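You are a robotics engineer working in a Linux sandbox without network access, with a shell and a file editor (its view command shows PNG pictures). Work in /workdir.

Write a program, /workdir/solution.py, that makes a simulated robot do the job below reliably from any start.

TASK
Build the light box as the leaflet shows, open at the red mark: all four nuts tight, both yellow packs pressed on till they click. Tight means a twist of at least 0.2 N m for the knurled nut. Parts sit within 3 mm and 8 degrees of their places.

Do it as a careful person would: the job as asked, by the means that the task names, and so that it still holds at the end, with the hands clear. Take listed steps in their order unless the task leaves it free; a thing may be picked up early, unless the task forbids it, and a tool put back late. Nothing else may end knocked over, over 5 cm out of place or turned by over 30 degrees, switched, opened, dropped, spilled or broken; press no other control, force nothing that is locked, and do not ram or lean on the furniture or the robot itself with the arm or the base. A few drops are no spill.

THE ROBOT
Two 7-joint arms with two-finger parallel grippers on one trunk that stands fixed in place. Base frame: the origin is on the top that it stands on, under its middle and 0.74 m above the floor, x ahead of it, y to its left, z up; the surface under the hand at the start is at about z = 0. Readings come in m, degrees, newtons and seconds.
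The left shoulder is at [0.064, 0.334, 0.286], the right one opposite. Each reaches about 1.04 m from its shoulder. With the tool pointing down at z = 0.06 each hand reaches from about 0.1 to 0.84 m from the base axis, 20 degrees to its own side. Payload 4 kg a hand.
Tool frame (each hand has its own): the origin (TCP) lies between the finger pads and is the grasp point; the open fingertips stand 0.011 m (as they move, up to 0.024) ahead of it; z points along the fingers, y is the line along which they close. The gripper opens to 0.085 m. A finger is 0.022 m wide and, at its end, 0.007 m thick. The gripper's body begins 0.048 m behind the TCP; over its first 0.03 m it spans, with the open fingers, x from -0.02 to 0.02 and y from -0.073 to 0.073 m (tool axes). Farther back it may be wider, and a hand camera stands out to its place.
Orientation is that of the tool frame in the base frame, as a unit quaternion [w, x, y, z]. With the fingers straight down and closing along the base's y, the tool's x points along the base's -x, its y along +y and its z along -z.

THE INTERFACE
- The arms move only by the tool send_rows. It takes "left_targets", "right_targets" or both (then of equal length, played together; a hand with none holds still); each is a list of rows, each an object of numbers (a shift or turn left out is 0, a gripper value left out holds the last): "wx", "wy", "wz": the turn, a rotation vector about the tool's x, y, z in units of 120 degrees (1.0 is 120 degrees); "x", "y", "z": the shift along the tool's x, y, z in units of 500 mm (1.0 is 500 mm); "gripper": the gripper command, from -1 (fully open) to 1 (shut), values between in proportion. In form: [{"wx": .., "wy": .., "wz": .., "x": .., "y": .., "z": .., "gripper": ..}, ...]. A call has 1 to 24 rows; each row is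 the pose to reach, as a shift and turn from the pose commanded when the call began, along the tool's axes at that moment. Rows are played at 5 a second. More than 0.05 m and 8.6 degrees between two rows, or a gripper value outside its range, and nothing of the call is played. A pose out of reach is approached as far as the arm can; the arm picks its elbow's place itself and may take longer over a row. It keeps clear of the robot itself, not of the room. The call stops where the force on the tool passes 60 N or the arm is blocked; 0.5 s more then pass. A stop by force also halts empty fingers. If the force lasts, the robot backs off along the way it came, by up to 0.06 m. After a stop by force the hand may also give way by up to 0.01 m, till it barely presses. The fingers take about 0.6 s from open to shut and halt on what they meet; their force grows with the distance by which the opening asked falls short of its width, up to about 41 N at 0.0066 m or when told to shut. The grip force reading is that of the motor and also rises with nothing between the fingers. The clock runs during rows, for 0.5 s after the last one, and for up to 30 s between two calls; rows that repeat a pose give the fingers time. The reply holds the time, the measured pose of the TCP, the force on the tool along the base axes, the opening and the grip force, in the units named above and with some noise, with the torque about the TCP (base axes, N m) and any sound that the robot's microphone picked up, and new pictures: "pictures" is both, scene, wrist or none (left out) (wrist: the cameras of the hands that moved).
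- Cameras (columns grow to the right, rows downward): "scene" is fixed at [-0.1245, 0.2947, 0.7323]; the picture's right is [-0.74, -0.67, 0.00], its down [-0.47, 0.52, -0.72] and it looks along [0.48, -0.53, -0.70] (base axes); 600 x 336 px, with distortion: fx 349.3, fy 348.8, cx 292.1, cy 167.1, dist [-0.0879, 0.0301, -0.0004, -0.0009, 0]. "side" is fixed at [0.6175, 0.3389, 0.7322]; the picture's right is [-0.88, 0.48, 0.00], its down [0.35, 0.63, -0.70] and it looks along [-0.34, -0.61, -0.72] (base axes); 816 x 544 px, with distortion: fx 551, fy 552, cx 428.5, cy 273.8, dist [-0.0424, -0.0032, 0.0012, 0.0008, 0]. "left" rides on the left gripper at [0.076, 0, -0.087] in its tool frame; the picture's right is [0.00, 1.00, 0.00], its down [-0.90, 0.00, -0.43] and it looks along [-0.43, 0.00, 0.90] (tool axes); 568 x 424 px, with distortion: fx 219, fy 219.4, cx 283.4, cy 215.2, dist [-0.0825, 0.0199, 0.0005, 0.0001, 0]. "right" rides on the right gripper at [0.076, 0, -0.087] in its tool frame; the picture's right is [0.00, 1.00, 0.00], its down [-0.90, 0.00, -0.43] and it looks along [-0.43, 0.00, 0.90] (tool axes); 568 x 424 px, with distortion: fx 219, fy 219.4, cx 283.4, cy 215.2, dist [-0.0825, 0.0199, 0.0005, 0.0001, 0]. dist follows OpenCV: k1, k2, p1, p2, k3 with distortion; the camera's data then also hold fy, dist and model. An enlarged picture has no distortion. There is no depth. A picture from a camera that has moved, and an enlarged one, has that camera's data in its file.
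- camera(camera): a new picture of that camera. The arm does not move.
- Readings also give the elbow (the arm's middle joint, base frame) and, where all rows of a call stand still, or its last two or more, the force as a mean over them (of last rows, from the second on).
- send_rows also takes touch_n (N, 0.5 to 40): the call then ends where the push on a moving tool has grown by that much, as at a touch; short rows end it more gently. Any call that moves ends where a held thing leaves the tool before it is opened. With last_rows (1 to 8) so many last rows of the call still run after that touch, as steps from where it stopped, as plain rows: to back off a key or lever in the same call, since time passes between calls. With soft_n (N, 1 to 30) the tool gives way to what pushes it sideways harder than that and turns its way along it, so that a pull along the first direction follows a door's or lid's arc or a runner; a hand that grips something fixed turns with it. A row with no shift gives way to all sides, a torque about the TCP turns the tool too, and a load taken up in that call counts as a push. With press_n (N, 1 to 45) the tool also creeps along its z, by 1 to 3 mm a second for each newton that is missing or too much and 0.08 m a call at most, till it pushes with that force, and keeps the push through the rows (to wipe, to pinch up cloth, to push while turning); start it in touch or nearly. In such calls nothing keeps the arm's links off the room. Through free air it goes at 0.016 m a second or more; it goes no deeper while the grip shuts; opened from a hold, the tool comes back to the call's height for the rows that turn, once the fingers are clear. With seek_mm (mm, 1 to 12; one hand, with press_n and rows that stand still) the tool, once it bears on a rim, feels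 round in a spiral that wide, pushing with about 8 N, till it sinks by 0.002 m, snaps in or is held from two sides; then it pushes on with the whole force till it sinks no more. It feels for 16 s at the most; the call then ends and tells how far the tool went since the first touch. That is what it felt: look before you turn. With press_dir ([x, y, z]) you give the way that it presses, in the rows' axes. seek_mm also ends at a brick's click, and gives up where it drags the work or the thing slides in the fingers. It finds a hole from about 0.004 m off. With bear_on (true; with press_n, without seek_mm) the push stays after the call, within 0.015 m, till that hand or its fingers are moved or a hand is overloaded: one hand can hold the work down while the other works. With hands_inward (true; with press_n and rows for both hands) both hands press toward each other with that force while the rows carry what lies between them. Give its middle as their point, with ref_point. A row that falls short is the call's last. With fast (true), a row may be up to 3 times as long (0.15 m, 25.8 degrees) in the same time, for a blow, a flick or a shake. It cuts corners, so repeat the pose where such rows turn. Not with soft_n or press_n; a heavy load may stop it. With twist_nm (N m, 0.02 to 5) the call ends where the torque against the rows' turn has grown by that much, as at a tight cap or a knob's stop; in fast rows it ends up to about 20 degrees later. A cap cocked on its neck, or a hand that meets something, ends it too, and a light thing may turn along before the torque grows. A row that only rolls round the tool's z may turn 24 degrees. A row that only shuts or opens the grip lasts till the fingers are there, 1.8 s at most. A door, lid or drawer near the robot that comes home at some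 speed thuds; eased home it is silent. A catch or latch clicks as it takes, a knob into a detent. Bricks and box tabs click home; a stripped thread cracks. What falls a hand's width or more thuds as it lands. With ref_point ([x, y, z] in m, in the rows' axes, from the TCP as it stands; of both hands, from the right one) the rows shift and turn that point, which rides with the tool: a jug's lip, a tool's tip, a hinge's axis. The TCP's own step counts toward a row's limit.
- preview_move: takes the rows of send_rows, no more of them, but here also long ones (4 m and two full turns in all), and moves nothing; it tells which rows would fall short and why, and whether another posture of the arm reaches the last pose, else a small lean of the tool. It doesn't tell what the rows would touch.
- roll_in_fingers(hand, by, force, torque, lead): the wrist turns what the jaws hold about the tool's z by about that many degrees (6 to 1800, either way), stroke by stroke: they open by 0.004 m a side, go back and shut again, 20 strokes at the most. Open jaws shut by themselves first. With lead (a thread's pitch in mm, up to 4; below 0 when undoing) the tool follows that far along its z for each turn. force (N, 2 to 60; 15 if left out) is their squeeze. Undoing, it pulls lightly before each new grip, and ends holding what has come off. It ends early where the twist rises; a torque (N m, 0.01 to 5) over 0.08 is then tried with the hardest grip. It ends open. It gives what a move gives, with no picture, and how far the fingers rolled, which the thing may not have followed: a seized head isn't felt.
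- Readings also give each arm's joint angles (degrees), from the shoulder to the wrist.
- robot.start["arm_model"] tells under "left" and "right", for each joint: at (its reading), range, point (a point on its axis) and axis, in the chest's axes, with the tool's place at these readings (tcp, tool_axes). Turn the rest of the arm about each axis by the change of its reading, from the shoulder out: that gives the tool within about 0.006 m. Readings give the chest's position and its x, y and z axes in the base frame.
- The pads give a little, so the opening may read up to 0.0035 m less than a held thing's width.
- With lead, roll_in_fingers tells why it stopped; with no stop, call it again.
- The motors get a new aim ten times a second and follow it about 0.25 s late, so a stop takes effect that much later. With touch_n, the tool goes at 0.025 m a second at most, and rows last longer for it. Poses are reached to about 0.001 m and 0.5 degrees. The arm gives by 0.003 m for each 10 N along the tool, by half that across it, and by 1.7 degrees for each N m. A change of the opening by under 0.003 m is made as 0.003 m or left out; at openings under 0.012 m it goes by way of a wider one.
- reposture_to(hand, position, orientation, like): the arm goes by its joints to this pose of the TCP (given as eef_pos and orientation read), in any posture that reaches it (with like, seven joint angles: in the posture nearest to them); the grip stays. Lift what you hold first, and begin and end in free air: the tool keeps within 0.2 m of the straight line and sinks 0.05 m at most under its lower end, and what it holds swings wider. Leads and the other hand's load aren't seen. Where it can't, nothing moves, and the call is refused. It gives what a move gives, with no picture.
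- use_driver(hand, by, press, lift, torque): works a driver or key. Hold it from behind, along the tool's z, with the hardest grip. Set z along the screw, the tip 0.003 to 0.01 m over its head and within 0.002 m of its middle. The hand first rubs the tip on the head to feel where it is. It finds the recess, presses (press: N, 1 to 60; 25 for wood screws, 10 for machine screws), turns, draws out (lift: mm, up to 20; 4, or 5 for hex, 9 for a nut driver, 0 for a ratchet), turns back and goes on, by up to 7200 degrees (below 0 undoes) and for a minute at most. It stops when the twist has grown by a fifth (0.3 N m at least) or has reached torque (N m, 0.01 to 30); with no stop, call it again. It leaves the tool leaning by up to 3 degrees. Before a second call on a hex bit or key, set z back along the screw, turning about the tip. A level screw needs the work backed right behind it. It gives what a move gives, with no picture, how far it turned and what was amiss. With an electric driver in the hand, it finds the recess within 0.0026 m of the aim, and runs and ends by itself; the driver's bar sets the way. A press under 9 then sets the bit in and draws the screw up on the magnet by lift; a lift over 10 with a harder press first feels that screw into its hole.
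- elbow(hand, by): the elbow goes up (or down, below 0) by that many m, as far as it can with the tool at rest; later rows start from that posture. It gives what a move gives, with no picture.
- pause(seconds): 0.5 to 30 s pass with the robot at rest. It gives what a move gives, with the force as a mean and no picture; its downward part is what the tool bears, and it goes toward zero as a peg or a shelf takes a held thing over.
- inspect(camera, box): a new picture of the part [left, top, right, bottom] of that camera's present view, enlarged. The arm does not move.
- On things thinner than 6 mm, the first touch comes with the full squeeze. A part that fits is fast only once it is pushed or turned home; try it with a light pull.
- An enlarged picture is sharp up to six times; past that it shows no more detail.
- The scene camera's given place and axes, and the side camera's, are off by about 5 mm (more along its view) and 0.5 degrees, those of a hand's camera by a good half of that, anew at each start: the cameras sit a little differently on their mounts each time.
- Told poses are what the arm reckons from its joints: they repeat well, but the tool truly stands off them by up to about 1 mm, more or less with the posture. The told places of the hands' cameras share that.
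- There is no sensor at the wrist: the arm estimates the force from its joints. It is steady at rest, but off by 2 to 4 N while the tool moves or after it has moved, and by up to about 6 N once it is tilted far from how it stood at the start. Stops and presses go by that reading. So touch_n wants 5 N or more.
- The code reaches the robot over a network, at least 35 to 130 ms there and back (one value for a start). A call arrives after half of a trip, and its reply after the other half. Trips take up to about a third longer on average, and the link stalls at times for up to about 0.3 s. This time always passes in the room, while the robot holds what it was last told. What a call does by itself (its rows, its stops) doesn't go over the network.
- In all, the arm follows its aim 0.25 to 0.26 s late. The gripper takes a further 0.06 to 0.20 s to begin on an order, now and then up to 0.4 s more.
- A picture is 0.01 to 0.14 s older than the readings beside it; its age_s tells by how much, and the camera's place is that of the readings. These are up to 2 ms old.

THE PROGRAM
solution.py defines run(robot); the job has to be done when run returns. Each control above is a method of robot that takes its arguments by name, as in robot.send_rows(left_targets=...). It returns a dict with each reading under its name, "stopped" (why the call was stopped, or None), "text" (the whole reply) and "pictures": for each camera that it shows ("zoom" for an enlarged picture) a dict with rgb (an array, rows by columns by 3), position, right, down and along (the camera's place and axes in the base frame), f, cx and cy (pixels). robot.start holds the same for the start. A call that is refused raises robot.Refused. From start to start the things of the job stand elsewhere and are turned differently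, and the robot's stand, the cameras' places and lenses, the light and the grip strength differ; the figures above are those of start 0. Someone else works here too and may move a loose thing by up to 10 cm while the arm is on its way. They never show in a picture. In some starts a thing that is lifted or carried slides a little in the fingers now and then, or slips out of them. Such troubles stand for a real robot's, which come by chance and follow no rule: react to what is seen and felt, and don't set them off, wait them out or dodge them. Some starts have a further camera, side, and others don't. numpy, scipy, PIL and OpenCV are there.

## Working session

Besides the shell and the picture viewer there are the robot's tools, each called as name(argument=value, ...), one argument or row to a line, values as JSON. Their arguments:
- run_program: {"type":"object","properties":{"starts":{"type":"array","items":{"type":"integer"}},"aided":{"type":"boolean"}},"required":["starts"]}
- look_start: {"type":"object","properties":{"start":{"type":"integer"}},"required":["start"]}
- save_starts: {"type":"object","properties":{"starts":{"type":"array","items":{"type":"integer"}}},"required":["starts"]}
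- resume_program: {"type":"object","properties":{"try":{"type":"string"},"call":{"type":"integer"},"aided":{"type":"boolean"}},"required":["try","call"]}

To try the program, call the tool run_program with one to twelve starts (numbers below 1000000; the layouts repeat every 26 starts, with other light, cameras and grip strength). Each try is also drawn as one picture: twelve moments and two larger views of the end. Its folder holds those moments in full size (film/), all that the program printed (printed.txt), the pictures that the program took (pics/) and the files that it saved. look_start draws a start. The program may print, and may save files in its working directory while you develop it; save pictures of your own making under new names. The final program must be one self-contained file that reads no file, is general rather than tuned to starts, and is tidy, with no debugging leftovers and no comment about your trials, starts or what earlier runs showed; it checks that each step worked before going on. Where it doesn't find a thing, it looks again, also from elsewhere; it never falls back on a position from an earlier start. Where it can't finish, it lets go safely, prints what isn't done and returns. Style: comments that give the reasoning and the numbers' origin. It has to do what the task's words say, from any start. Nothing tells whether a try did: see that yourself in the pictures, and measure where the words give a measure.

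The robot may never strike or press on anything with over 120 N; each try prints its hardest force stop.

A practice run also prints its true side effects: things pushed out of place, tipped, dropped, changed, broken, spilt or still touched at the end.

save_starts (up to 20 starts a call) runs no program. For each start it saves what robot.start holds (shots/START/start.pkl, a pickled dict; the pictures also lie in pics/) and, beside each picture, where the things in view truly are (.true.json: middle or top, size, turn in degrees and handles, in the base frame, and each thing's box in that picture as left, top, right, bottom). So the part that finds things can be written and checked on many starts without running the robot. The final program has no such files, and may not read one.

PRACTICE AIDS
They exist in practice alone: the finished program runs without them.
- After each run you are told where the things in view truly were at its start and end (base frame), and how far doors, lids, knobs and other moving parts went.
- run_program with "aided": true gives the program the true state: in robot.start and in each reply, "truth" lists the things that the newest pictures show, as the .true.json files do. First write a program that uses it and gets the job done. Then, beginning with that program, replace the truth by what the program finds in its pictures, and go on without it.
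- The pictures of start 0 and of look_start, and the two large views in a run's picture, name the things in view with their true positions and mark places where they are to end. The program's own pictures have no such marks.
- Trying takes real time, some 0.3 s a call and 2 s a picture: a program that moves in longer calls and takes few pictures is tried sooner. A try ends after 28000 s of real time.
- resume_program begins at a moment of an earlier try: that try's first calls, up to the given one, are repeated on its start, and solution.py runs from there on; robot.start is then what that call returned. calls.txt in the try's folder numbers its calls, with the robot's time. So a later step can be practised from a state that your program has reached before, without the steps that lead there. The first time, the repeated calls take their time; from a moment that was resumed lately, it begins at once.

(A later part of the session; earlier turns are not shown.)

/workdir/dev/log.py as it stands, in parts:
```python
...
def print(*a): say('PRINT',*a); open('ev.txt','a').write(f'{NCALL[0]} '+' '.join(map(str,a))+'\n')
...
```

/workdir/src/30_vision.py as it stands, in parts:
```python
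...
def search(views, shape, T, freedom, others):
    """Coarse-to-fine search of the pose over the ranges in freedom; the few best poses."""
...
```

View /workdir/runs/045_start43/film.png

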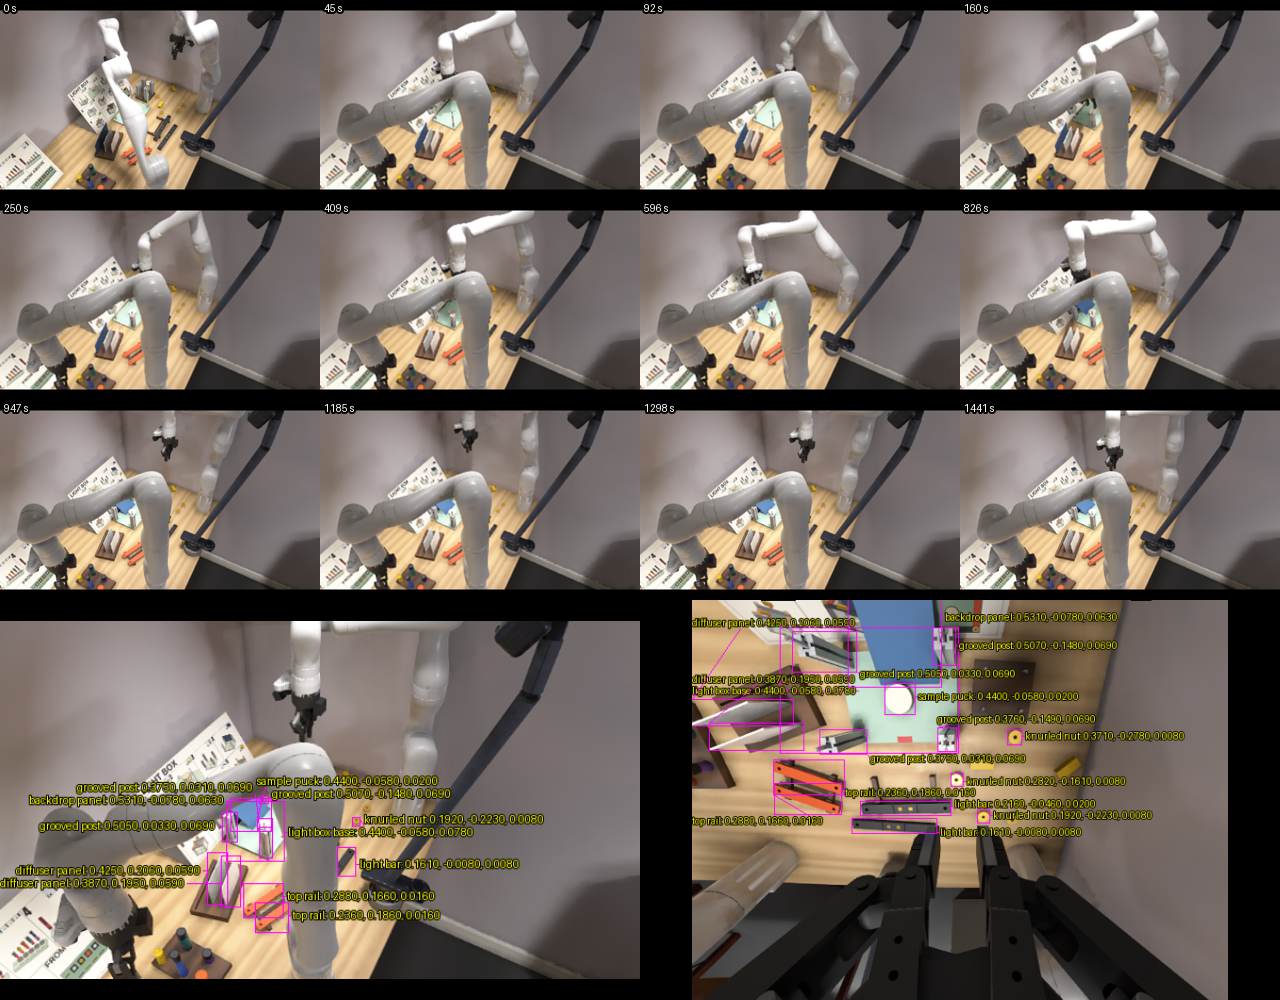

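```bash
cd /workdir && cat dev/fits.py; grep -n "SURVEY" runs/045_start43/log.txt | head -1 | cut -c1-700; python dev/fits.py 045_start43 39 40 41 47; grep -n "def detect" -A32 src/50_scene.py
```

```text
exec(open('/workdir/dev/util.py').read())
d=glob.glob(f'/workdir/runs/*{sys.argv[1]}*')[0] if not sys.argv[1].startswith('runs') else sys.argv[1]
ims=[cv2.imread(f'{d}/fits/{int(n):03d}.jpg') for n in sys.argv[2:]]
tile(ims,3 if len(ims)!=4 else 2,w=568 if len(ims)<=4 else 500)
18:SURVEY base [441.2 -59.9 0.0 -89.3°] wall -0.444 mount (0.3 -0.1 0.6 -0.0 -0.2 -0.0) post[420.9 -282.0 10.0 86.6°] post[486.0 -284.3 10.0 -2.1°] post[422.7 -212.3 10.0 87.9°] post[488.2 -214.6 10.0 87.1°] backdrop[467.5 198.1 5.0 105.9°] diffuser[391.0 195.5 5.0 106.2°] diffuser[430.5 206.1 5.0 106.2°] rail[289.3 165.7 12.0 69.5°] rail[237.2 185.4 12.0 69.4°] light bar[162.6 -8.6 0.0 86.8°] light bar[217.0 -46.8 12.0 91.6°] puck[491.9 -356.6 0.0 0.0°] pack[318.7 -216.3 0.0 93.4°] pack[309.9 -400.3 0.0 132.0°] nut[184.9 -293.0 0.0 0.0°] nut[371.5 -278.5 0.0 0.0°] nut[193.0 -224.2 0.0 0.0°] nut[282.7 -162.2 0.0 0.0°]
135:def detect(views, wood, kind, count, known):
136-    """Up to count parts, as they are laid out for the job, that are none of the known things."""
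137-    others = [(t.kind.shape, t.pose) for t in known]
138-    things = [rated(views, wood, guess, standing(kind, 6 * MM, 3), others)
139-              for foot in kind.feet for guess in sightings(views, wood, kind, foot, others, count + 4)]
140-    return [t for t in best_first(things, known) if t.quality > 0.68][:count]
141-
142-
143-def hunt(views, wood, kind, feet, others, count, guesses=()):
144-    """What may be a part of this kind in any stance, also aslant, at about one of these heights."""
145-    guesses = list(guesses)
146-    for stance in kind.stances:
147-        found = [t for foot in feet for t in sightings(views, wood, stance, foot, others, count)]
148-        guesses += sorted(found, key=lambda t: -t.quality)[:3 * count]
149-    return best_first(rated(views, wood, t, askew(t.kind, 7 * MM, 10), others) for t in guesses)
150-
151-
152-def agreed(views, wood, thing, others):
153-    """The arm's error differs by a millimetre or two from view to view, so each view may place the thing by itself."""
154-    singly = [rated([view], wood, thing, on_table(3 * MM), others) for view in views]
155-    mean = Thing(thing.kind, np.mean([t.pose for t in singly], 0), np.mean([t.quality for t in singly]))
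156-    return best_first([thing, mean])[0]
157-
158-
159-def lying(views, wood, thing, yaw, others):
160-    """The thing fitted flat on the table, turned as near to yaw as its symmetry allows.
161-    With the height known, the 2 mm show by which a pack on its side is narrower."""
162-    T = flat(*thing.middle[:2], 0, yaw + wrap(yaw_of(thing.pose) - yaw, thing.kind.symmetry))
163-    kinds = (PACK, ON_SIDE) if thing.kind in (PACK, ON_SIDE) else (thing.kind,)
164-    return best_first(agreed(views, wood, rated(views, wood, Thing(kind, T), standing(kind, 8 * MM, 5), others), others)
165-                      for kind in kinds)[0]
166-
167-
```

```bash
cd /workdir && cat src/30_vision.py; sed -n 1,75p src/50_scene.py
```

```text
# ---------------------------------------------------------------- pictures

class View:
    """A picture with its camera.  mount is the measured error of the told camera place."""

    def __init__(self, picture, mount=np.eye(4), blockers=()):
        self.rgb = np.asarray(picture["rgb"], np.float32)
        self.size = np.array(self.rgb.shape[1::-1])
        self.focal = np.array([picture["f"], picture.get("fy", picture["f"])])
        self.centre = np.array([picture["cx"], picture["cy"]])
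        self.dist = picture.get("dist", np.zeros(5))
        axes = np.array([picture[k] for k in ("right", "down", "along")]).T
        self.told = frame(picture["position"], Rotation.from_matrix(axes).as_matrix())
        self.mount, self.blockers = mount, list(blockers)
        self._slopes = {}

    @property
    def pose(self):
        return self.told @ self.mount

    def project(self, P):
        Q = apply(inv(self.pose), P)
        depth = np.maximum(Q[..., 2], 1e-6)
        # The lens formula folds back far outside the picture, so clip there.
        x, y = np.clip(Q[..., 0] / depth, -2.2, 2.2), np.clip(Q[..., 1] / depth, -2.2, 2.2)
        k1, k2, p1, p2 = self.dist[:4]
        r = x * x + y * y
        g = 1 + k1 * r + k2 * r * r
        return np.stack([x * g + 2 * p1 * x * y + p2 * (r + 2 * x * x),
                         y * g + p1 * (r + 2 * y * y) + 2 * p2 * x * y], -1) * self.focal + self.centre

    def shows(self, P, others=(), border=4):
        uv = self.project(P)
        seen = ((uv > border) & (uv < self.size - 1 - border)).all(-1)
        eye = self.pose[:3, 3]
        for shape, T, grow in [(s, T, 1.5 * MM) for s, T in self.blockers] + list(others):
            back = inv(T)
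            for solid in shape.solids:
                seen[seen] = ~solid.hides(apply(back, eye), apply(back, P[seen]), grow)
        return seen

    def slopes(self, level):
        """Gradients of brightness and of two colour ratios at 1/2**level of the size.
        Ratios don't change in a shadow, so they count more than brightness."""
        if level not in self._slopes:
            small = cv2.GaussianBlur(self.rgb, (0, 0), 0.8)
            for _ in range(level):
                small = cv2.pyrDown(small)
            r, g, b = np.moveaxis(np.log(small + 20), -1, 0)
            layers = np.dstack([g, 2.5 * (r - g), 2 * (g - b)])
            self._slopes[level] = np.stack([cv2.Sobel(layers, cv2.CV_32F, *d, scale=1 / 8)
                                            for d in ((1, 0), (0, 1))], -1)
        return self._slopes[level]


def sample(image, uv):
    flat_uv = np.float32(uv).reshape(len(uv), -1, 2)
    got = cv2.remap(image, flat_uv[..., 0], flat_uv[..., 1], cv2.INTER_LINEAR, borderMode=cv2.BORDER_REPLICATE)
    return got.reshape(uv.shape[:-1] + image.shape[2:])


def outline_in(view, shape, T, axes, others):
    """The shape's visible edge points: pixels, edge normals, and how the pixels
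    move with each of the given twists of the shape."""
    P, along, face1, face2 = np.moveaxis(shape.points, 1, 0)
    ray = unit(apply(inv(T), view.pose[:3, 3]) - P)
    a, b, bend = (face1 * ray).sum(1), (face2 * ray).sum(1), (face1 * face2).sum(1)
    # The facets of a round side show no edge except along its silhouette.
    keep = np.where((bend > 0.9) & (bend < 0.9999), a * b < 0, np.maximum(a, b) > 0.02)
    keep &= np.abs((along * ray).sum(1)) < 0.985
    P, along = P[keep], along[keep]
    keep = view.shows(apply(T, P), [(shape, T, -0.6 * MM)] + [(s, S, 1 * MM) for s, S in others])
    P, along = P[keep], along[keep]
    uv = view.project(apply(T, P))
    tangent = unit(view.project(apply(T, P + along * 1e-4)) - uv)
    moves = [(view.project(apply(T @ twist(a * 1e-4), P)) - uv) / 1e-4 for a in axes]
    return uv, tangent[:, ::-1] * [1, -1], np.stack(moves, -1)


def edge_strength(view, level, uv, normal):
    """0 to 1: how clearly an edge with this normal runs through each pixel."""
    slopes = view.slopes(level)
    at = np.clip(np.rint(uv / 2 ** level).astype(int), 0, np.array(slopes.shape[1::-1]) - 1)
    g = slopes[at[..., 1], at[..., 0]]
    nx, ny = np.float32(normal[..., :1]), np.float32(normal[..., 1:])
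    across = np.sqrt(((g[..., 0] * nx + g[..., 1] * ny) ** 2).sum(-1))
    along = np.sqrt(((g[..., 1] * nx - g[..., 0] * ny) ** 2).sum(-1))
    net = np.maximum(across - along, 0)
    return net / (net + 0.06)


def nearest_edges(view, uv, normal, reach):
    """For each point the sub-pixel distance to the best edge across it, and whether there is one."""
    steps = np.arange(-reach - 1.5, reach + 1.6, 0.5)
    tangent = normal[:, ::-1] * [1, -1]
    line = uv[:, None] + steps[:, None] * normal[:, None]
    profile = sum(sample(view.rgb, line + t * tangent[:, None]) for t in (-2, -1, 0, 1, 2)) / 5
    change = profile[:, 4:] + profile[:, 3:-1] - profile[:, 1:-3] - profile[:, :-4]
    slope = np.linalg.norm(change, axis=-1) / 3
    left, mid, right = slope[:, :-2], slope[:, 1:-1], slope[:, 2:]
    steps = steps[3:-3]
    merit = np.where((mid >= left) & (mid > right), np.sqrt(mid), 0) * np.exp(-0.7 * (steps / reach) ** 2)
    i, k = np.arange(len(uv)), merit.argmax(1)
    a, b, c = left[i, k], mid[i, k], right[i, k]
    offset = steps[k] + 0.25 * (a - c) / np.minimum(a - 2 * b + c, -1e-6)
    # Grain gives slopes of about one grey level a pixel.
    return offset, (merit[i, k] > 0) & (b > 2.0 + 0.008 * profile.mean((1, 2)))


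X, Y, Z, ROLL, PITCH, YAW = np.eye(6)
DEG = np.radians(1)


class Fit:
    """quality is the share of the visible edge points that lie on an edge; hold is the
    mean square of how far these move with each freedom, which says how well it is fixed."""

    def __init__(self, pose, quality=0.0, hold=None):
        self.pose, self.quality, self.hold = pose, quality, hold


def search(views, shape, T, freedom, others):
    """Coarse-to-fine search of the pose over the ranges in freedom; the few best poses."""
    axes, ranges = np.array([a for a, _ in freedom]), np.array([r for _, r in freedom])
    seen = [(v,) + outline_in(v, shape, T, axes, others) for v in views]
    seen = [(v, uv[::k], n[::k], J[::k]) for v, uv, n, J in seen if len(uv) for k in [1 + len(uv) // 160]]
    if not seen:
        return []
    pixels = np.sqrt(np.mean(np.concatenate([(J ** 2).sum(1) for _, _, _, J in seen]), 0))
    level = 0
    while level < 4 and np.prod(2 * np.ceil(ranges * pixels / 2 ** level / 1.5) + 1) > 5000:
        level += 1
    step = 1.5 * 2 ** level / pixels
    grid = [np.linspace(-r, r, 2 * int(np.ceil(r / s)) + 1) * (r > 0.4 * s) for r, s in zip(ranges, step)]
    tries = np.stack(np.meshgrid(*[np.unique(g) for g in grid]), -1).reshape(-1, len(axes))
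    around = np.stack(np.meshgrid(*[(-1, 0, 1)] * len(axes)), -1).reshape(-1, len(axes))
    while True:
        score = sum(edge_strength(v, level, uv + np.einsum("nik,mk->mni", J, tries), n).sum(1)
                    for v, uv, n, J in seen)
        best = []
        for k in np.argsort(-score)[:300]:
            if len(best) < 6 and all(np.abs((tries[k] - b) / step).max() > 1.6 for b in best):
                best.append(tries[k])
        if level == 0:
            return [T @ twist(b @ axes) for b in best[:3]]
        level, step = level - 1, step / 2
        tries = np.concatenate([b + around * step for b in best])


def refine(views, shape, T, freedom, others):
    axes, ranges = np.array([a for a, _ in freedom]), np.array([r for _, r in freedom])
    for reach in (4, 3, 2.5, 2, 2):
        rows = [(np.einsum("ni,nik->nk", n, J),) + nearest_edges(v, uv, n, reach)
                for v in views for uv, n, J in [outline_in(v, shape, T, axes, others)] if len(uv)]
        if not rows:
            return Fit(T)
        A, offset, found = (np.concatenate(c) for c in zip(*rows))
        move = np.zeros(len(axes))
        for _ in range(4):
            w = found / (1 + ((offset - A @ move) / (0.3 * reach)) ** 2) ** 2
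            # The weak prior keeps a freedom that the picture says nothing about where it was.
            move = np.linalg.solve((A.T * w) @ A + np.diag(9 / ranges ** 2), (A.T * w) @ offset)
        T = T @ twist(move @ axes)
    # The few extra points in the divisor keep a mostly hidden shape from scoring well.
    return Fit(T, np.sum(found & (np.abs(offset - A @ move) < 1.2)) / (len(offset) + 2), (A.T * w) @ A / (w.sum() + 2))


def fit(views, shape, T, freedom, others=()):
    """Lay a shape's edges on those in the pictures.  freedom lists (twist, range) in the shape's own axes."""
    fits = [refine(views, shape, S, freedom, others) for S in search(views, shape, T, freedom, others)]
    return max(fits, key=lambda f: f.quality, default=Fit(T))


def on_table(reach, turn=0.0):
    return [(X, reach), (Y, reach)] + ([(YAW, turn * DEG)] if turn else [])


def about(T, freedom):
    """Twists given in the frame T, as twists in the frame that T is given in."""
    return [(untwist(T @ twist(a * 1e-4) @ inv(T)) / 1e-4, r) for a, r in freedom]


# ---------------------------------------------------------------- finding things

CELL = 2 * MM
TABLE = np.stack(np.meshgrid(np.arange(384) * CELL - 0.04, np.arange(640) * CELL - 0.82, [0.0], indexing="ij"), -1)[:, :, 0]


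def tints(rgb):
    r, g, b = np.moveaxis(np.log(rgb + 6), -1, 0)
    return np.stack([r - g, g - b, g], -1)


def wood_tint(view):
    """The table's colour: the median of the bright, tan pixels over the work place."""
    P = TABLE[70:270:4, 200:460:4].reshape(-1, 3)
    t = tints(sample(view.rgb, view.project(P[view.shows(P)]))[:, None])[:, 0]
    return np.median(t[(t[:, 0] > 0.05) & (t[:, 0] < 0.5) & (t[:, 1] > 0.15) & (t[:, 1] < 0.8) & (t[:, 2] > 4.2)], 0)


def likeness(rgb, wood, colour):
    mean, spread = COLOURS[colour]
    # The puck's cream is the first colour to be overexposed, and then shows as nearly white.
    bleached = colour == "puck" and (rgb.max(-1) > 250) & (rgb.min(-1) > 215)
    return np.float32(np.maximum(np.exp(-0.5 * (((tints(rgb) - wood - mean) / spread) ** 2).sum(-1)), 0.3 * bleached))


def colour_at(views, wood, colour, P, others=()):
    """How well the colour fits at these points, as a mean over the views that show them."""
    got = [likeness(sample(v.rgb, v.project(Q)), wood, colour) for v in views
           for Q in [P[v.shows(P, [(s, T, 2 * MM) for s, T in others])]] if len(Q)]
    return np.concatenate(got).mean() if got else 0.0


def covered(view, bodies, grow):
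    """A mask of the pixels that these bodies cover, grow pixels wider."""
    mask = np.zeros(view.rgb.shape[:2], np.uint8)
    for shape, T in bodies:
        for solid in shape.solids:
            cv2.fillConvexPoly(mask, cv2.convexHull(np.int32(np.rint(view.project(apply(T, solid.corners))))), 1)
    return np.float32(cv2.dilate(mask, np.ones((2 * grow + 1,) * 2)))


def laid_out(view, image, P):
    """The image's values where the points P show, and 0 outside of it."""
    uv = np.float32(view.project(P))
    return cv2.remap(np.float32(image), uv[..., 0], uv[..., 1], cv2.INTER_LINEAR)


def overlay(views, wood, kind, foot, others):
    """All views laid on the plane of the part's top, where only things of that height
    agree: edges (strength and doubled angle as a complex number), and the part's colour."""
    edges, paint, total, most = 0, 0, 0, 1e-9
    P = TABLE + UP * (foot + kind.height)
    # Known bodies are blanked out, except for those of another kind that the part may lie on.
    alike = [stance.shape for stance in kind.stances]
    others = [(Shape(s for s in shape.solids if shape in alike or apply(T, s.corners)[:, 2].max() > foot + 3 * MM), T)
              for shape, T in others]
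    for view in views:
        clear = laid_out(view, 1 - covered(view, view.blockers + others, 2), P)
        weight = cv2.erode(clear, np.ones((3, 3))) / ((P - view.pose[:3, 3]) ** 2).sum(-1) ** 2
        layers = laid_out(view, tints(cv2.GaussianBlur(view.rgb, (0, 0), 0.6) + 14) * [2.5, 2, 1], P)
        slope = sum(cv2.Sobel(layers, cv2.CV_32F, *d, scale=1 / 8) * k for d, k in (((0, 1), 1), ((1, 0), 1j)))
        tensor = (slope ** 2).sum(-1)
        edges += weight * tensor / (np.abs(tensor) + 0.05 ** 2)
        paint += weight * laid_out(view, likeness(view.rgb, wood, kind.colour), TABLE + UP * (foot + kind.skin[0, 2]))
        total, most = total + weight, np.maximum(most, weight)
    # What one view alone shows may be at any height, so it counts half.
    return edges / (total + most), paint / (total + most)


def sightings(views, wood, kind, foot, others, count):
    """Things where the outline of the part's top lies on edges and holds its colour, best first."""
    edges, paint = (fft.fft2(np.complex64(m)) for m in overlay(views, wood, kind, foot, others))
    rim = np.moveaxis(Shape().rim(kind.outline, 0, CELL / 2).points, 1, 0)
```

```bash
cd /workdir && cat dev/util.py | head -30; ls -t view | head -3; grep -n "def panel" -B2 -A25 src/25_parts.py; grep -n "SLOT\|PANELS\|def standing" -A3 src/25_parts.py src/50_scene.py | head -70
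```

```text
import pickle,sys,glob,time,json
import numpy as np,cv2
np.set_printoptions(precision=2,suppress=True,linewidth=200)
def src(*pre):
    return ''.join(open(f).read() for f in sorted(glob.glob('/workdir/src/*.py')) if not pre or any(f.split('/')[-1].startswith(p) for p in pre))
def draw(view,items,scale=1,crop=False):
    im=np.clip(view.rgb[...,::-1],0,255).astype(np.uint8); im=cv2.resize(im,None,fx=scale,fy=scale,interpolation=cv2.INTER_CUBIC)
    for shape,T,col in items:
        uv,n,J=outline_in(view,shape,T,np.eye(6)[:1],[])
        for u,v in (uv+0.5)*scale-0.5: cv2.circle(im,(int(round(u*8)),int(round(v*8))),6,col,-1,cv2.LINE_AA,3)
    return im
def tile(ims,cols,out='/workdir/view/s1.png',w=None,labels=None):
    if w: ims=[cv2.resize(i,(w,int(i.shape[0]*w/i.shape[1])),interpolation=cv2.INTER_AREA) for i in ims]
    w=max(i.shape[1] for i in ims);h=max(i.shape[0] for i in ims)
    S=np.zeros(((len(ims)+cols-1)//cols*h,cols*w,3),np.uint8)
    for k,i in enumerate(ims):
        S[k//cols*h:k//cols*h+i.shape[0],k%cols*w:k%cols*w+i.shape[1]]=i
        if labels: cv2.putText(S,str(labels[k]),(k%cols*w+3,k//cols*h+14),0,0.45,(0,255,255),1,cv2.LINE_AA)
    cv2.imwrite(out,S)
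def loadpic(f):
    c=json.load(open(f.replace('.png','.json'))); c['rgb']=cv2.imread(f)[...,::-1]
    return {k:(np.array(v) if isinstance(v,list) else v) for k,v in c.items()}
def ortho(view,T,x0,x1,y0,y1,z,res=0.1e-3,grid=1e-3,gain=1.0):
    xs=np.arange(x0,x1,res);ys=np.arange(y1,y0,-res)
    P=np.stack(list(np.meshgrid(xs,ys))+[np.full((len(ys),len(xs)),z)],-1)
    im=np.clip(sample(view.rgb,view.project(apply(T,P)))[...,::-1]*gain,0,255).astype(np.uint8).copy()
    for x in np.arange(np.ceil(x0/grid),x1/grid):
        u=int(round((x*grid-x0)/res)); big=int(x)%5==0
        cv2.line(im,(u,0),(u,12 if big else 5),(0,255,255),1)
        if big: cv2.putText(im,'%g'%(x*grid*1e3),(u+2,22),0,.35,(0,255,255),1)
s1.png
spots.png
s2.png
62-
63-
64:def panel_shape(length, height=108 * MM):
65-    """Seen edge on, a panel shows its length only by its short edges, so these get more points."""
66-    shape = box_shape(length, 3.3 * MM, height, 3 * MM)
67-    for x in (-1, 1):
68-        for z, up in ((0, -UP), (height, UP)):
69-            end = x * (length - ROUNDED) / 2
70-            shape.edge([end, -MM, z], [end, MM, z], up, [x, 0, 0], 0.25 * MM)
71-    return shape
72-
73-
74-def strip_shape(length, height):
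75-    shape = box_shape(length, 24 * MM, height, 3 * MM)
76-    for x in (-1, 1):
77-        shape.rim(circle(8 * MM, x * (length / 2 - 12 * MM), n=16), height, MM, out=-1)
78-    return shape
79-
80-
81-def bar_shape():
82-    shape = strip_shape(204 * MM, 12 * MM)
83-    for x in (-1, 1):
84-        shape.rim(rectangle(8 * MM, 8 * MM, x * 12 * MM), 12 * MM, MM, out=0)
85-    return shape
86-
87-
88-def nut_shape():
89-    """The knurled ring with the hole through it and the hub below it."""
src/25_parts.py:164:PANELS = BACKDROP, DIFFUSER
src/25_parts.py-165-# How the parts lie after a fall.  Only the nut and the bar, with its cream strip, show which way up they are.
src/25_parts.py-166-PUCK.tipped(0, 45)
src/25_parts.py-167-POST.tipped(0, 90)
--
src/25_parts.py:179:SLOT = Shape().solid(rectangle(0.18, 0.04), -0.005, 0.022)
src/25_parts.py-180-
src/25_parts.py-181-
src/25_parts.py-182-class Thing:
--
src/25_parts.py:197:        return self.pose @ rot("x", -np.clip(self.roll, -4, 4) * (self.kind in PANELS))
--
src/50_scene.py:96:def standing(kind, reach, turn):
src/50_scene.py-97-    """The freedom of a loose part; a panel also leans in its slot."""
src/50_scene.py:98:    lean = about(frame(UP * kind.height), [(ROLL, 3 * DEG)]) if kind in PANELS else []
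src/50_scene.py-99-    return on_table(reach, 0 if kind.round else turn) + lean
src/50_scene.py-100-
src/50_scene.py-101-
--
src/50_scene.py:120:    found = fit(views, kind.shape, guess.pose, freedom, others + [(SLOT, guess.pose)] * (kind in PANELS))
src/50_scene.py-121-    colour = min(colour_at(views, wood, kind.colour, apply(found.pose, kind.skin), others) / 0.2, 1)
src/50_scene.py-122-    sunk = max(-apply(found.pose, kind.corners)[:, 2].min() - 2 * MM, 0)
src/50_scene.py-123-    return Thing(kind, found.pose, found.quality * colour * (1 - sunk / 0.02))
```

View /workdir/view/s1.png

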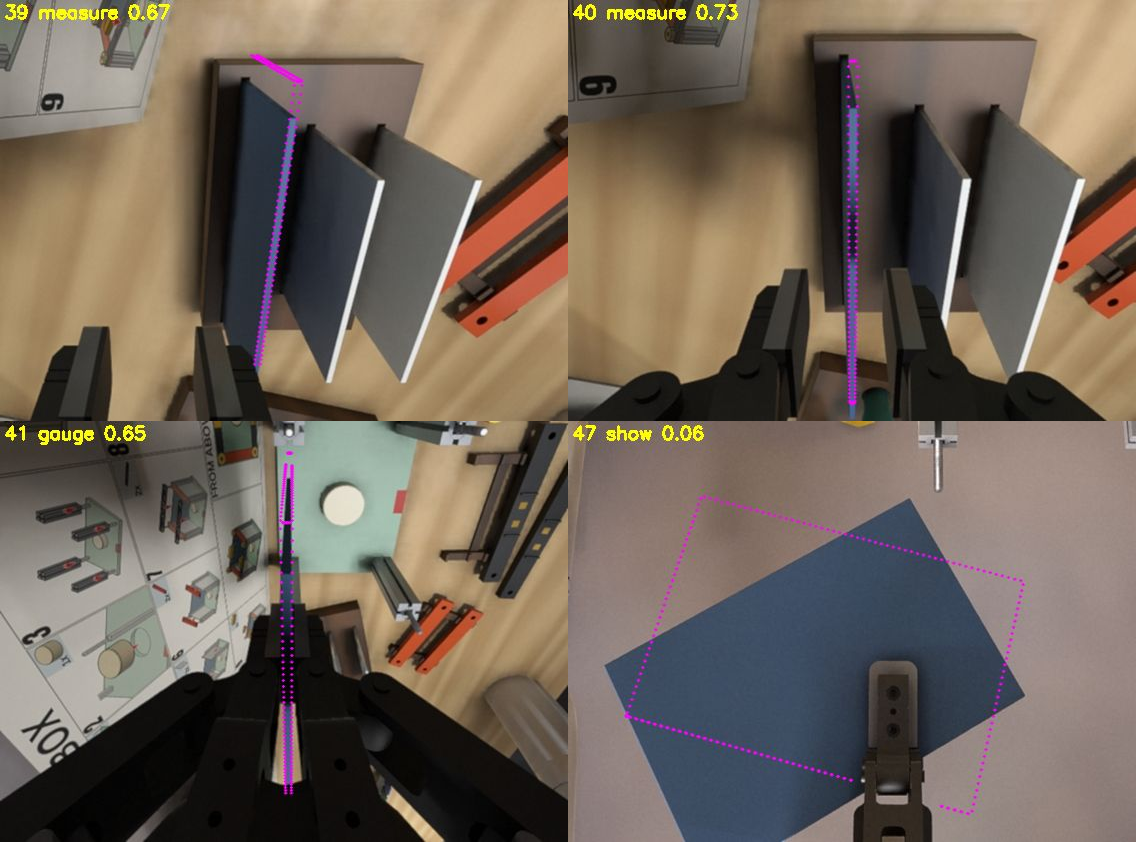

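```bash
cd /workdir && cat > /tmp/ps.py <<'E'
import re,glob,numpy as np
rows=[]
for f in sorted(glob.glob('runs/0[34]*_start*/log.txt')):
    L=open(f).read().split('\n')
    for i,l in enumerate(L):
        if l.startswith(('TAKE backdrop ','TAKE diffuser ')):
            ms=[x for x in L[i:i+25] if ' measure ' in x][:2]
            g=[x for x in L[i:i+30] if 'GAUGE' in x][:1]; gq=[x for x in L[i:i+30] if ' gauge ' in x][:1]
            if len(ms)<2 or not g: continue
            q=[float(re.search(r'q ([\d.]+)',m)[1]) for m in ms+gq]
            sh=[float(v) for v in re.search(r'\((.*)\)',ms[0])[1].split()]
            te=re.search(r'TRUE-EST \((.*?)\)',g[0]); e=np.linalg.norm([float(v) for v in te[1].split()][:2]) if te else np.nan
            rows.append((f.split('/')[1],l.split()[1],*q,sh[0],sh[1],e))
for k in('backdrop','diffuser'):
    R=[r for r in rows if r[1]==k]; A=np.array([r[2:] for r in R]); print(k,len(R))
    print(np.round(np.nanpercentile(np.abs(A),[0,2,10,50,90,98,100],axis=0),2))
    for r in R:
        if abs(r[5])>4.5 or r[2]<.72 or r[7]>2.6: print(r[0],np.round(r[2:],2))
E
python /tmp/ps.py; sed -n 75,133p src/50_scene.py; sed -n 100,197p src/25_parts.py
```

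```text
backdrop 77
[[ 0.64  0.62  0.59  0.    0.    0.  ]
 [ 0.72  0.76  0.62  0.    0.05  0.12]
 [ 0.82  0.84  0.77  0.1   0.2   0.29]
 [ 0.92  0.94  0.86  0.4   1.1   0.83]
 [ 0.97  0.97  0.92  2.4   3.32  2.04]
 [ 0.99  0.99  0.93 10.79  5.04  9.7 ]
 [ 0.99  0.99  0.94 11.7   6.8  14.91]]
034_start16 [0.96 0.95 0.8  0.5  1.3  3.61]
034_start17 [ 0.88  0.97  0.89 -8.5  -0.3   0.81]
036_start2 [ 0.93  0.9   0.87  0.8  -5.2   3.11]
037_start13 [0.77 0.84 0.84 8.6  2.4  0.57]
037_start17 [ 0.97  0.97  0.82 -6.5   0.5   0.45]
040_start0 [ 0.64  0.79  0.84  0.4  -0.6   0.14]
041_start1 [ 0.95  0.98  0.86 10.6  -2.1   0.51]
041_start17 [  0.78   0.97   0.86 -11.     4.7    0.28]
045_start39 [ 0.83  0.95  0.92 11.7  -4.2   1.49]
045_start43 [ 0.67  0.73  0.65 -4.2   3.5  14.91]
045_start46 [ 0.81  0.84  0.72 10.   -0.5  14.1 ]
diffuser 149
[[ 0.48  0.46  0.48  0.    0.    0.  ]
 [ 0.56  0.78  0.57  0.    0.    0.1 ]
 [ 0.79  0.83  0.75  0.1   0.1   0.2 ]
 [ 0.9   0.91  0.9   0.4   0.9   0.71]
 [ 0.95  0.96  0.96  1.1   2.82  1.73]
 [ 0.97  0.97  0.98  1.4   6.8   3.76]
 [ 0.99  0.98  0.99  1.9  13.6   6.22]]
031_start15 [ 0.91  0.93  0.87 -0.1   1.4   4.93]
034_start13 [ 0.52  0.83  0.82 -0.8  -6.7   0.3 ]
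034_start18 [ 0.79  0.96  0.8  -0.5   4.9   4.83]
037_start15 [ 0.88  0.91  0.83 -0.    1.7   6.22]
037_start23 [ 0.53  0.89  0.9  -1.9  -5.6   1.5 ]
037_start23 [ 0.48  0.46  0.79 -1.4   4.9   1.75]
040_start10 [ 0.56  0.82  0.76  0.8  -0.5   0.92]
040_start2 [0.82 0.92 0.62 0.2  0.7  3.35]
040_start21 [ 0.69  0.78  0.97 -0.1   0.2   0.61]
040_start22 [ 0.91  0.92  0.79 -0.5   0.3   2.73]
041_start14 [ 0.74  0.79  0.59 -1.3  -1.4   3.64]
045_start40 [ 0.74  0.73  0.6  -0.9   2.1   3.71]
    rim = np.moveaxis(Shape().rim(kind.outline, 0, CELL / 2).points, 1, 0)
    step = min(np.degrees(3 * CELL / kind.length), 15)
    best, best_yaw = np.zeros(edges.shape), np.zeros(edges.shape)

    def matched(spectrum, P, values):
        pattern = np.zeros(spectrum.shape, np.complex64)
        np.add.at(pattern, tuple(np.rint(P[:, :2] / CELL).astype(int).T), values / len(P))
        return np.maximum(fft.ifft2(spectrum * np.conj(fft.fft2(pattern))).real, 0)

    for yaw in [0] if kind.round else np.arange(0, min(kind.symmetry, 180), step):
        T = rot("z", yaw)
        normal = apply(T, rim[3]) @ [1, 1j, 0]
        inside = np.vstack([apply(T, rim[0]) * k for k in (0.4, 0.55, 0.7)])
        score = matched(edges, apply(T, rim[0]), normal ** 2) * matched(paint, inside, 1.0)
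        best, best_yaw = np.maximum(best, score), np.where(score > best, yaw, best_yaw)
    peaks = np.argwhere((best == cv2.dilate(best, np.ones((9, 9)))) & (best > 0.015))
    peaks = sorted(map(tuple, peaks), key=lambda at: -best[at])[:count]
    return [Thing(kind, flat(*TABLE[at][:2], foot, best_yaw[at] + turn), best[at])
            for at in peaks for turn in range(0, kind.symmetry, 180)]


def standing(kind, reach, turn):
    """The freedom of a loose part; a panel also leans in its slot."""
    lean = about(frame(UP * kind.height), [(ROLL, 3 * DEG)]) if kind in PANELS else []
    return on_table(reach, 0 if kind.round else turn) + lean


def askew(kind, reach, turn):
    """The freedom of a part that may have fallen: all but the spin of a round one."""
    turns = [(axis, turn * DEG) for axis in (ROLL, PITCH, YAW) if abs(axis[3:] @ kind.axis) < 0.5]
    return about(frame(UP * kind.height / 2), [(axis, reach) for axis in (X, Y, Z)] + turns)


def overlap(a, b):
    """Whether the middle line of one thing runs through the other."""
    def inside(p, q):
        line = apply(inv(q.pose) @ p.pose, np.outer(np.linspace(-0.4, 0.4, 17), [p.kind.length, 0, 0]))
        return ((np.abs(line[:, :2]) < [q.kind.length / 2 + 4 * MM, q.kind.width / 2 + 8 * MM]).all(1)).any()
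    return inside(a, b) or inside(b, a)


def rated(views, wood, guess, freedom, others):
    """The guess fitted in the three nearest views.  In many pictures real parts scored over 0.75 and look-alikes under 0.7."""
    kind, P = guess.kind, apply(guess.pose, guess.kind.skin)
    views = sorted(views, key=lambda v: np.linalg.norm(v.pose[:3, 3] - P[0]) / (v.shows(P).mean() + 1e-3))[:3]
    found = fit(views, kind.shape, guess.pose, freedom, others + [(SLOT, guess.pose)] * (kind in PANELS))
    colour = min(colour_at(views, wood, kind.colour, apply(found.pose, kind.skin), others) / 0.2, 1)
    sunk = max(-apply(found.pose, kind.corners)[:, 2].min() - 2 * MM, 0)
    return Thing(kind, found.pose, found.quality * colour * (1 - sunk / 0.02))


def best_first(things, taken=()):
    """The things by quality, without those in the place of a better one or of a taken one."""
    kept = []
    for thing in sorted(things, key=lambda t: -t.quality):
        if not any(overlap(thing, t) for t in [*taken, *kept]):
            kept.append(thing)
    return kept

           "puck": ((-0.11, -0.15, 0.05), (0.04, 0.05, 0.45)),
           "post": ((-0.16, -0.29, -0.1), (0.06, 0.06, 0.6)),
           "backdrop": ((-0.33, -0.46, -0.85), (0.08, 0.08, 0.5)),
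           "diffuser": ((-0.15, -0.27, -0.25), (0.07, 0.1, 0.6)),
           "rail": ((0.55, 0.15, -0.45), (0.18, 0.25, 0.6)),
           "light bar": ((-0.16, -0.29, -0.85), (0.06, 0.07, 0.5)),
           "nut": ((0.02, 0.46, -0.15), (0.14, 0.19, 0.7)),
           "pack": ((0.05, 0.95, -0.2), (0.15, 0.35, 0.7))}


class Kind:
    """A kind of part in one stance.  It looks the same after a turn by symmetry (a fine step stands for
    round) and is laid out at the heights in feet: on its holder or on the table.  The jaws open by spare
    a side and take it bite below its top, at one of the grips (offset toward the camera, turn)."""

    def __init__(self, name, shape, size, symmetry, feet=(0,), bite=0, spare=0, grips=((0, 0),)):
        self.name, self.colour, self.shape, self.symmetry, self.grips = name, name, shape, symmetry, grips
        self.length, self.width, self.height = self.size = np.array(size) * MM
        self.feet, self.bite, self.spare = np.array(feet) * MM, bite * MM, spare * MM
        self.round = symmetry < 90
        self.outline = circle(self.width) if self.round else rectangle(self.length, self.width)
        self.body = Solid(self.outline, 0, self.height)
        self.corners = Solid(rectangle(self.length, self.width), 0, self.height).corners
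        # Points just inside the part: from any side they show its colour.
        self.skin = np.c_[np.vstack([self.outline * 0.6, self.outline * 0.4]),
                          [self.height - min(self.height / 8, 0.012)] * 2 * len(self.outline)]
        self.stances, self.before, self.tip, self.axis = [self], self, frame(), UP * self.round

    def tipped(self, turn, back, symmetry=180, colour=None, seen=True):
        """Adds the stance in which the part has fallen over from this one, toward x (turn 0) or y (turn 90).
        tip turns it back by so many degrees, from where it topples onto its broad side by itself."""
        def fall(angle):
            return rot("z", turn) @ rot("y", angle) @ rot("z", -turn)

        size = np.abs(fall(90)[:3, :3] @ self.size) / MM
        T = frame(UP * size[2] * MM / 2) @ fall(90) @ frame(-UP * self.height / 2)
        # At 45 degrees the fingers' corners reach 13.5 mm from the grip, and must clear the table both times.
        # A finger that ends up under a toppling part needs 9.5 mm of it to stick out.
        offset = max(16 - self.height / MM / 2, self.height / MM / 2 - 30) * (back == 90)
        bite = min(size[2] - (2.5 if back == 90 else 9.5), size[2] / 2 + 11, 40)
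        grips = [(offset, turn), (-offset, turn + 180), (0, turn + 90), (0, turn + 270)]
        if size[0] > 100 and size[1] < 30:
            grips += [(x * size[0], t) for x in ((0, 0.4, -0.4) if offset else (0.25, -0.25)) for t in (0, 180)]
        kind = Kind(self.name, self.shape.moved(T), size, symmetry, (0,), bite, 4, grips)
        edge = frame(self.size * [1, 1, 0] / 2)
        kind.stances, kind.before, kind.tip = self.stances, self, edge @ fall(90 - back) @ inv(edge) @ inv(T)
        kind.axis, kind.colour = apply(fall(90), self.axis), colour or self.name
        self.stances += [kind] * seen
        return kind


BASE = Kind("base", plate_shape(), (210, 160, 14), 180)
PUCK = Kind("puck", round_shape(0.05, 0, 0.024, MM), (50, 50, 24), 15, bite=15, spare=7)
POST = Kind("post", post_shape(), (24, 24, 110), 90, (10, 0), bite=32, spare=7)
BACKDROP = Kind("backdrop", panel_shape(0.164), (164, 3, 108), 180, (5,), bite=40, spare=10,
                grips=[(offset, 0) for offset in (20, 0, 40, -20)])
DIFFUSER = Kind("diffuser", panel_shape(0.114), (114, 3, 108), 180, (5,), bite=40, spare=10,
                grips=[(offset, 0) for offset in (0, 15, -15)])
RAIL = Kind("rail", strip_shape(0.154, 0.008), (154, 24, 8), 180, (12, 0), bite=7.5, spare=5,
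            grips=[(offset, 0) for offset in (0, -20, 20, -36, 36)])
BAR = Kind("light bar", bar_shape(), (204, 24, 12), 180, (12, 0), bite=10, spare=5,
           grips=[(offset, 0) for offset in (0, -20, 20, -42, 42)])
NUT = Kind("nut", nut_shape(), (26, 26, 16), 15, bite=13, spare=6)
PACK = Kind("pack", pack_shape(), (50, 22, 20), 180, bite=14, spare=6, grips=[(0, 0), (0, 90)])
PANELS = BACKDROP, DIFFUSER
# How the parts lie after a fall.  Only the nut and the bar, with its cream strip, show which way up they are.
PUCK.tipped(0, 45)
POST.tipped(0, 90)
BACKDROP.tipped(90, 90)
DIFFUSER.tipped(90, 90)
RAIL.tipped(90, 45)
BAR.tipped(90, 45, 360)
BAR.tipped(0, 90, 360).tipped(0, 90, colour="puck")
NUT.tipped(0, 56, 360).tipped(0, 90, 15)
PACK.tipped(0, 45)
# From afar a pack looks the same on any of its long faces, so these two stances aren't looked for.
ON_SIDE = PACK.tipped(90, 65, 360, seen=False)
UPSIDE_DOWN = ON_SIDE.tipped(90, 65, seen=False)
RECESS = Shape().rim(circle(51.5 * MM, n=48), PLATE, 5 * MM, out=-1)
SLOT = Shape().solid(rectangle(0.18, 0.04), -0.005, 0.022)


class Thing:
    def __init__(self, kind, pose, quality=1.0):
        self.kind, self.pose, self.quality = kind, pose, quality

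    @property
    def middle(self):
        return apply(self.pose, UP * self.kind.height / 2)

    @property
    def roll(self):
        return np.degrees(np.arctan2(self.pose[2, 1], self.pose[2, 2]))

    @property
    def gripped(self):
        """Its pose in the jaws, which right a panel that leans in its slot by up to 4 degrees."""
        return self.pose @ rot("x", -np.clip(self.roll, -4, 4) * (self.kind in PANELS))
```

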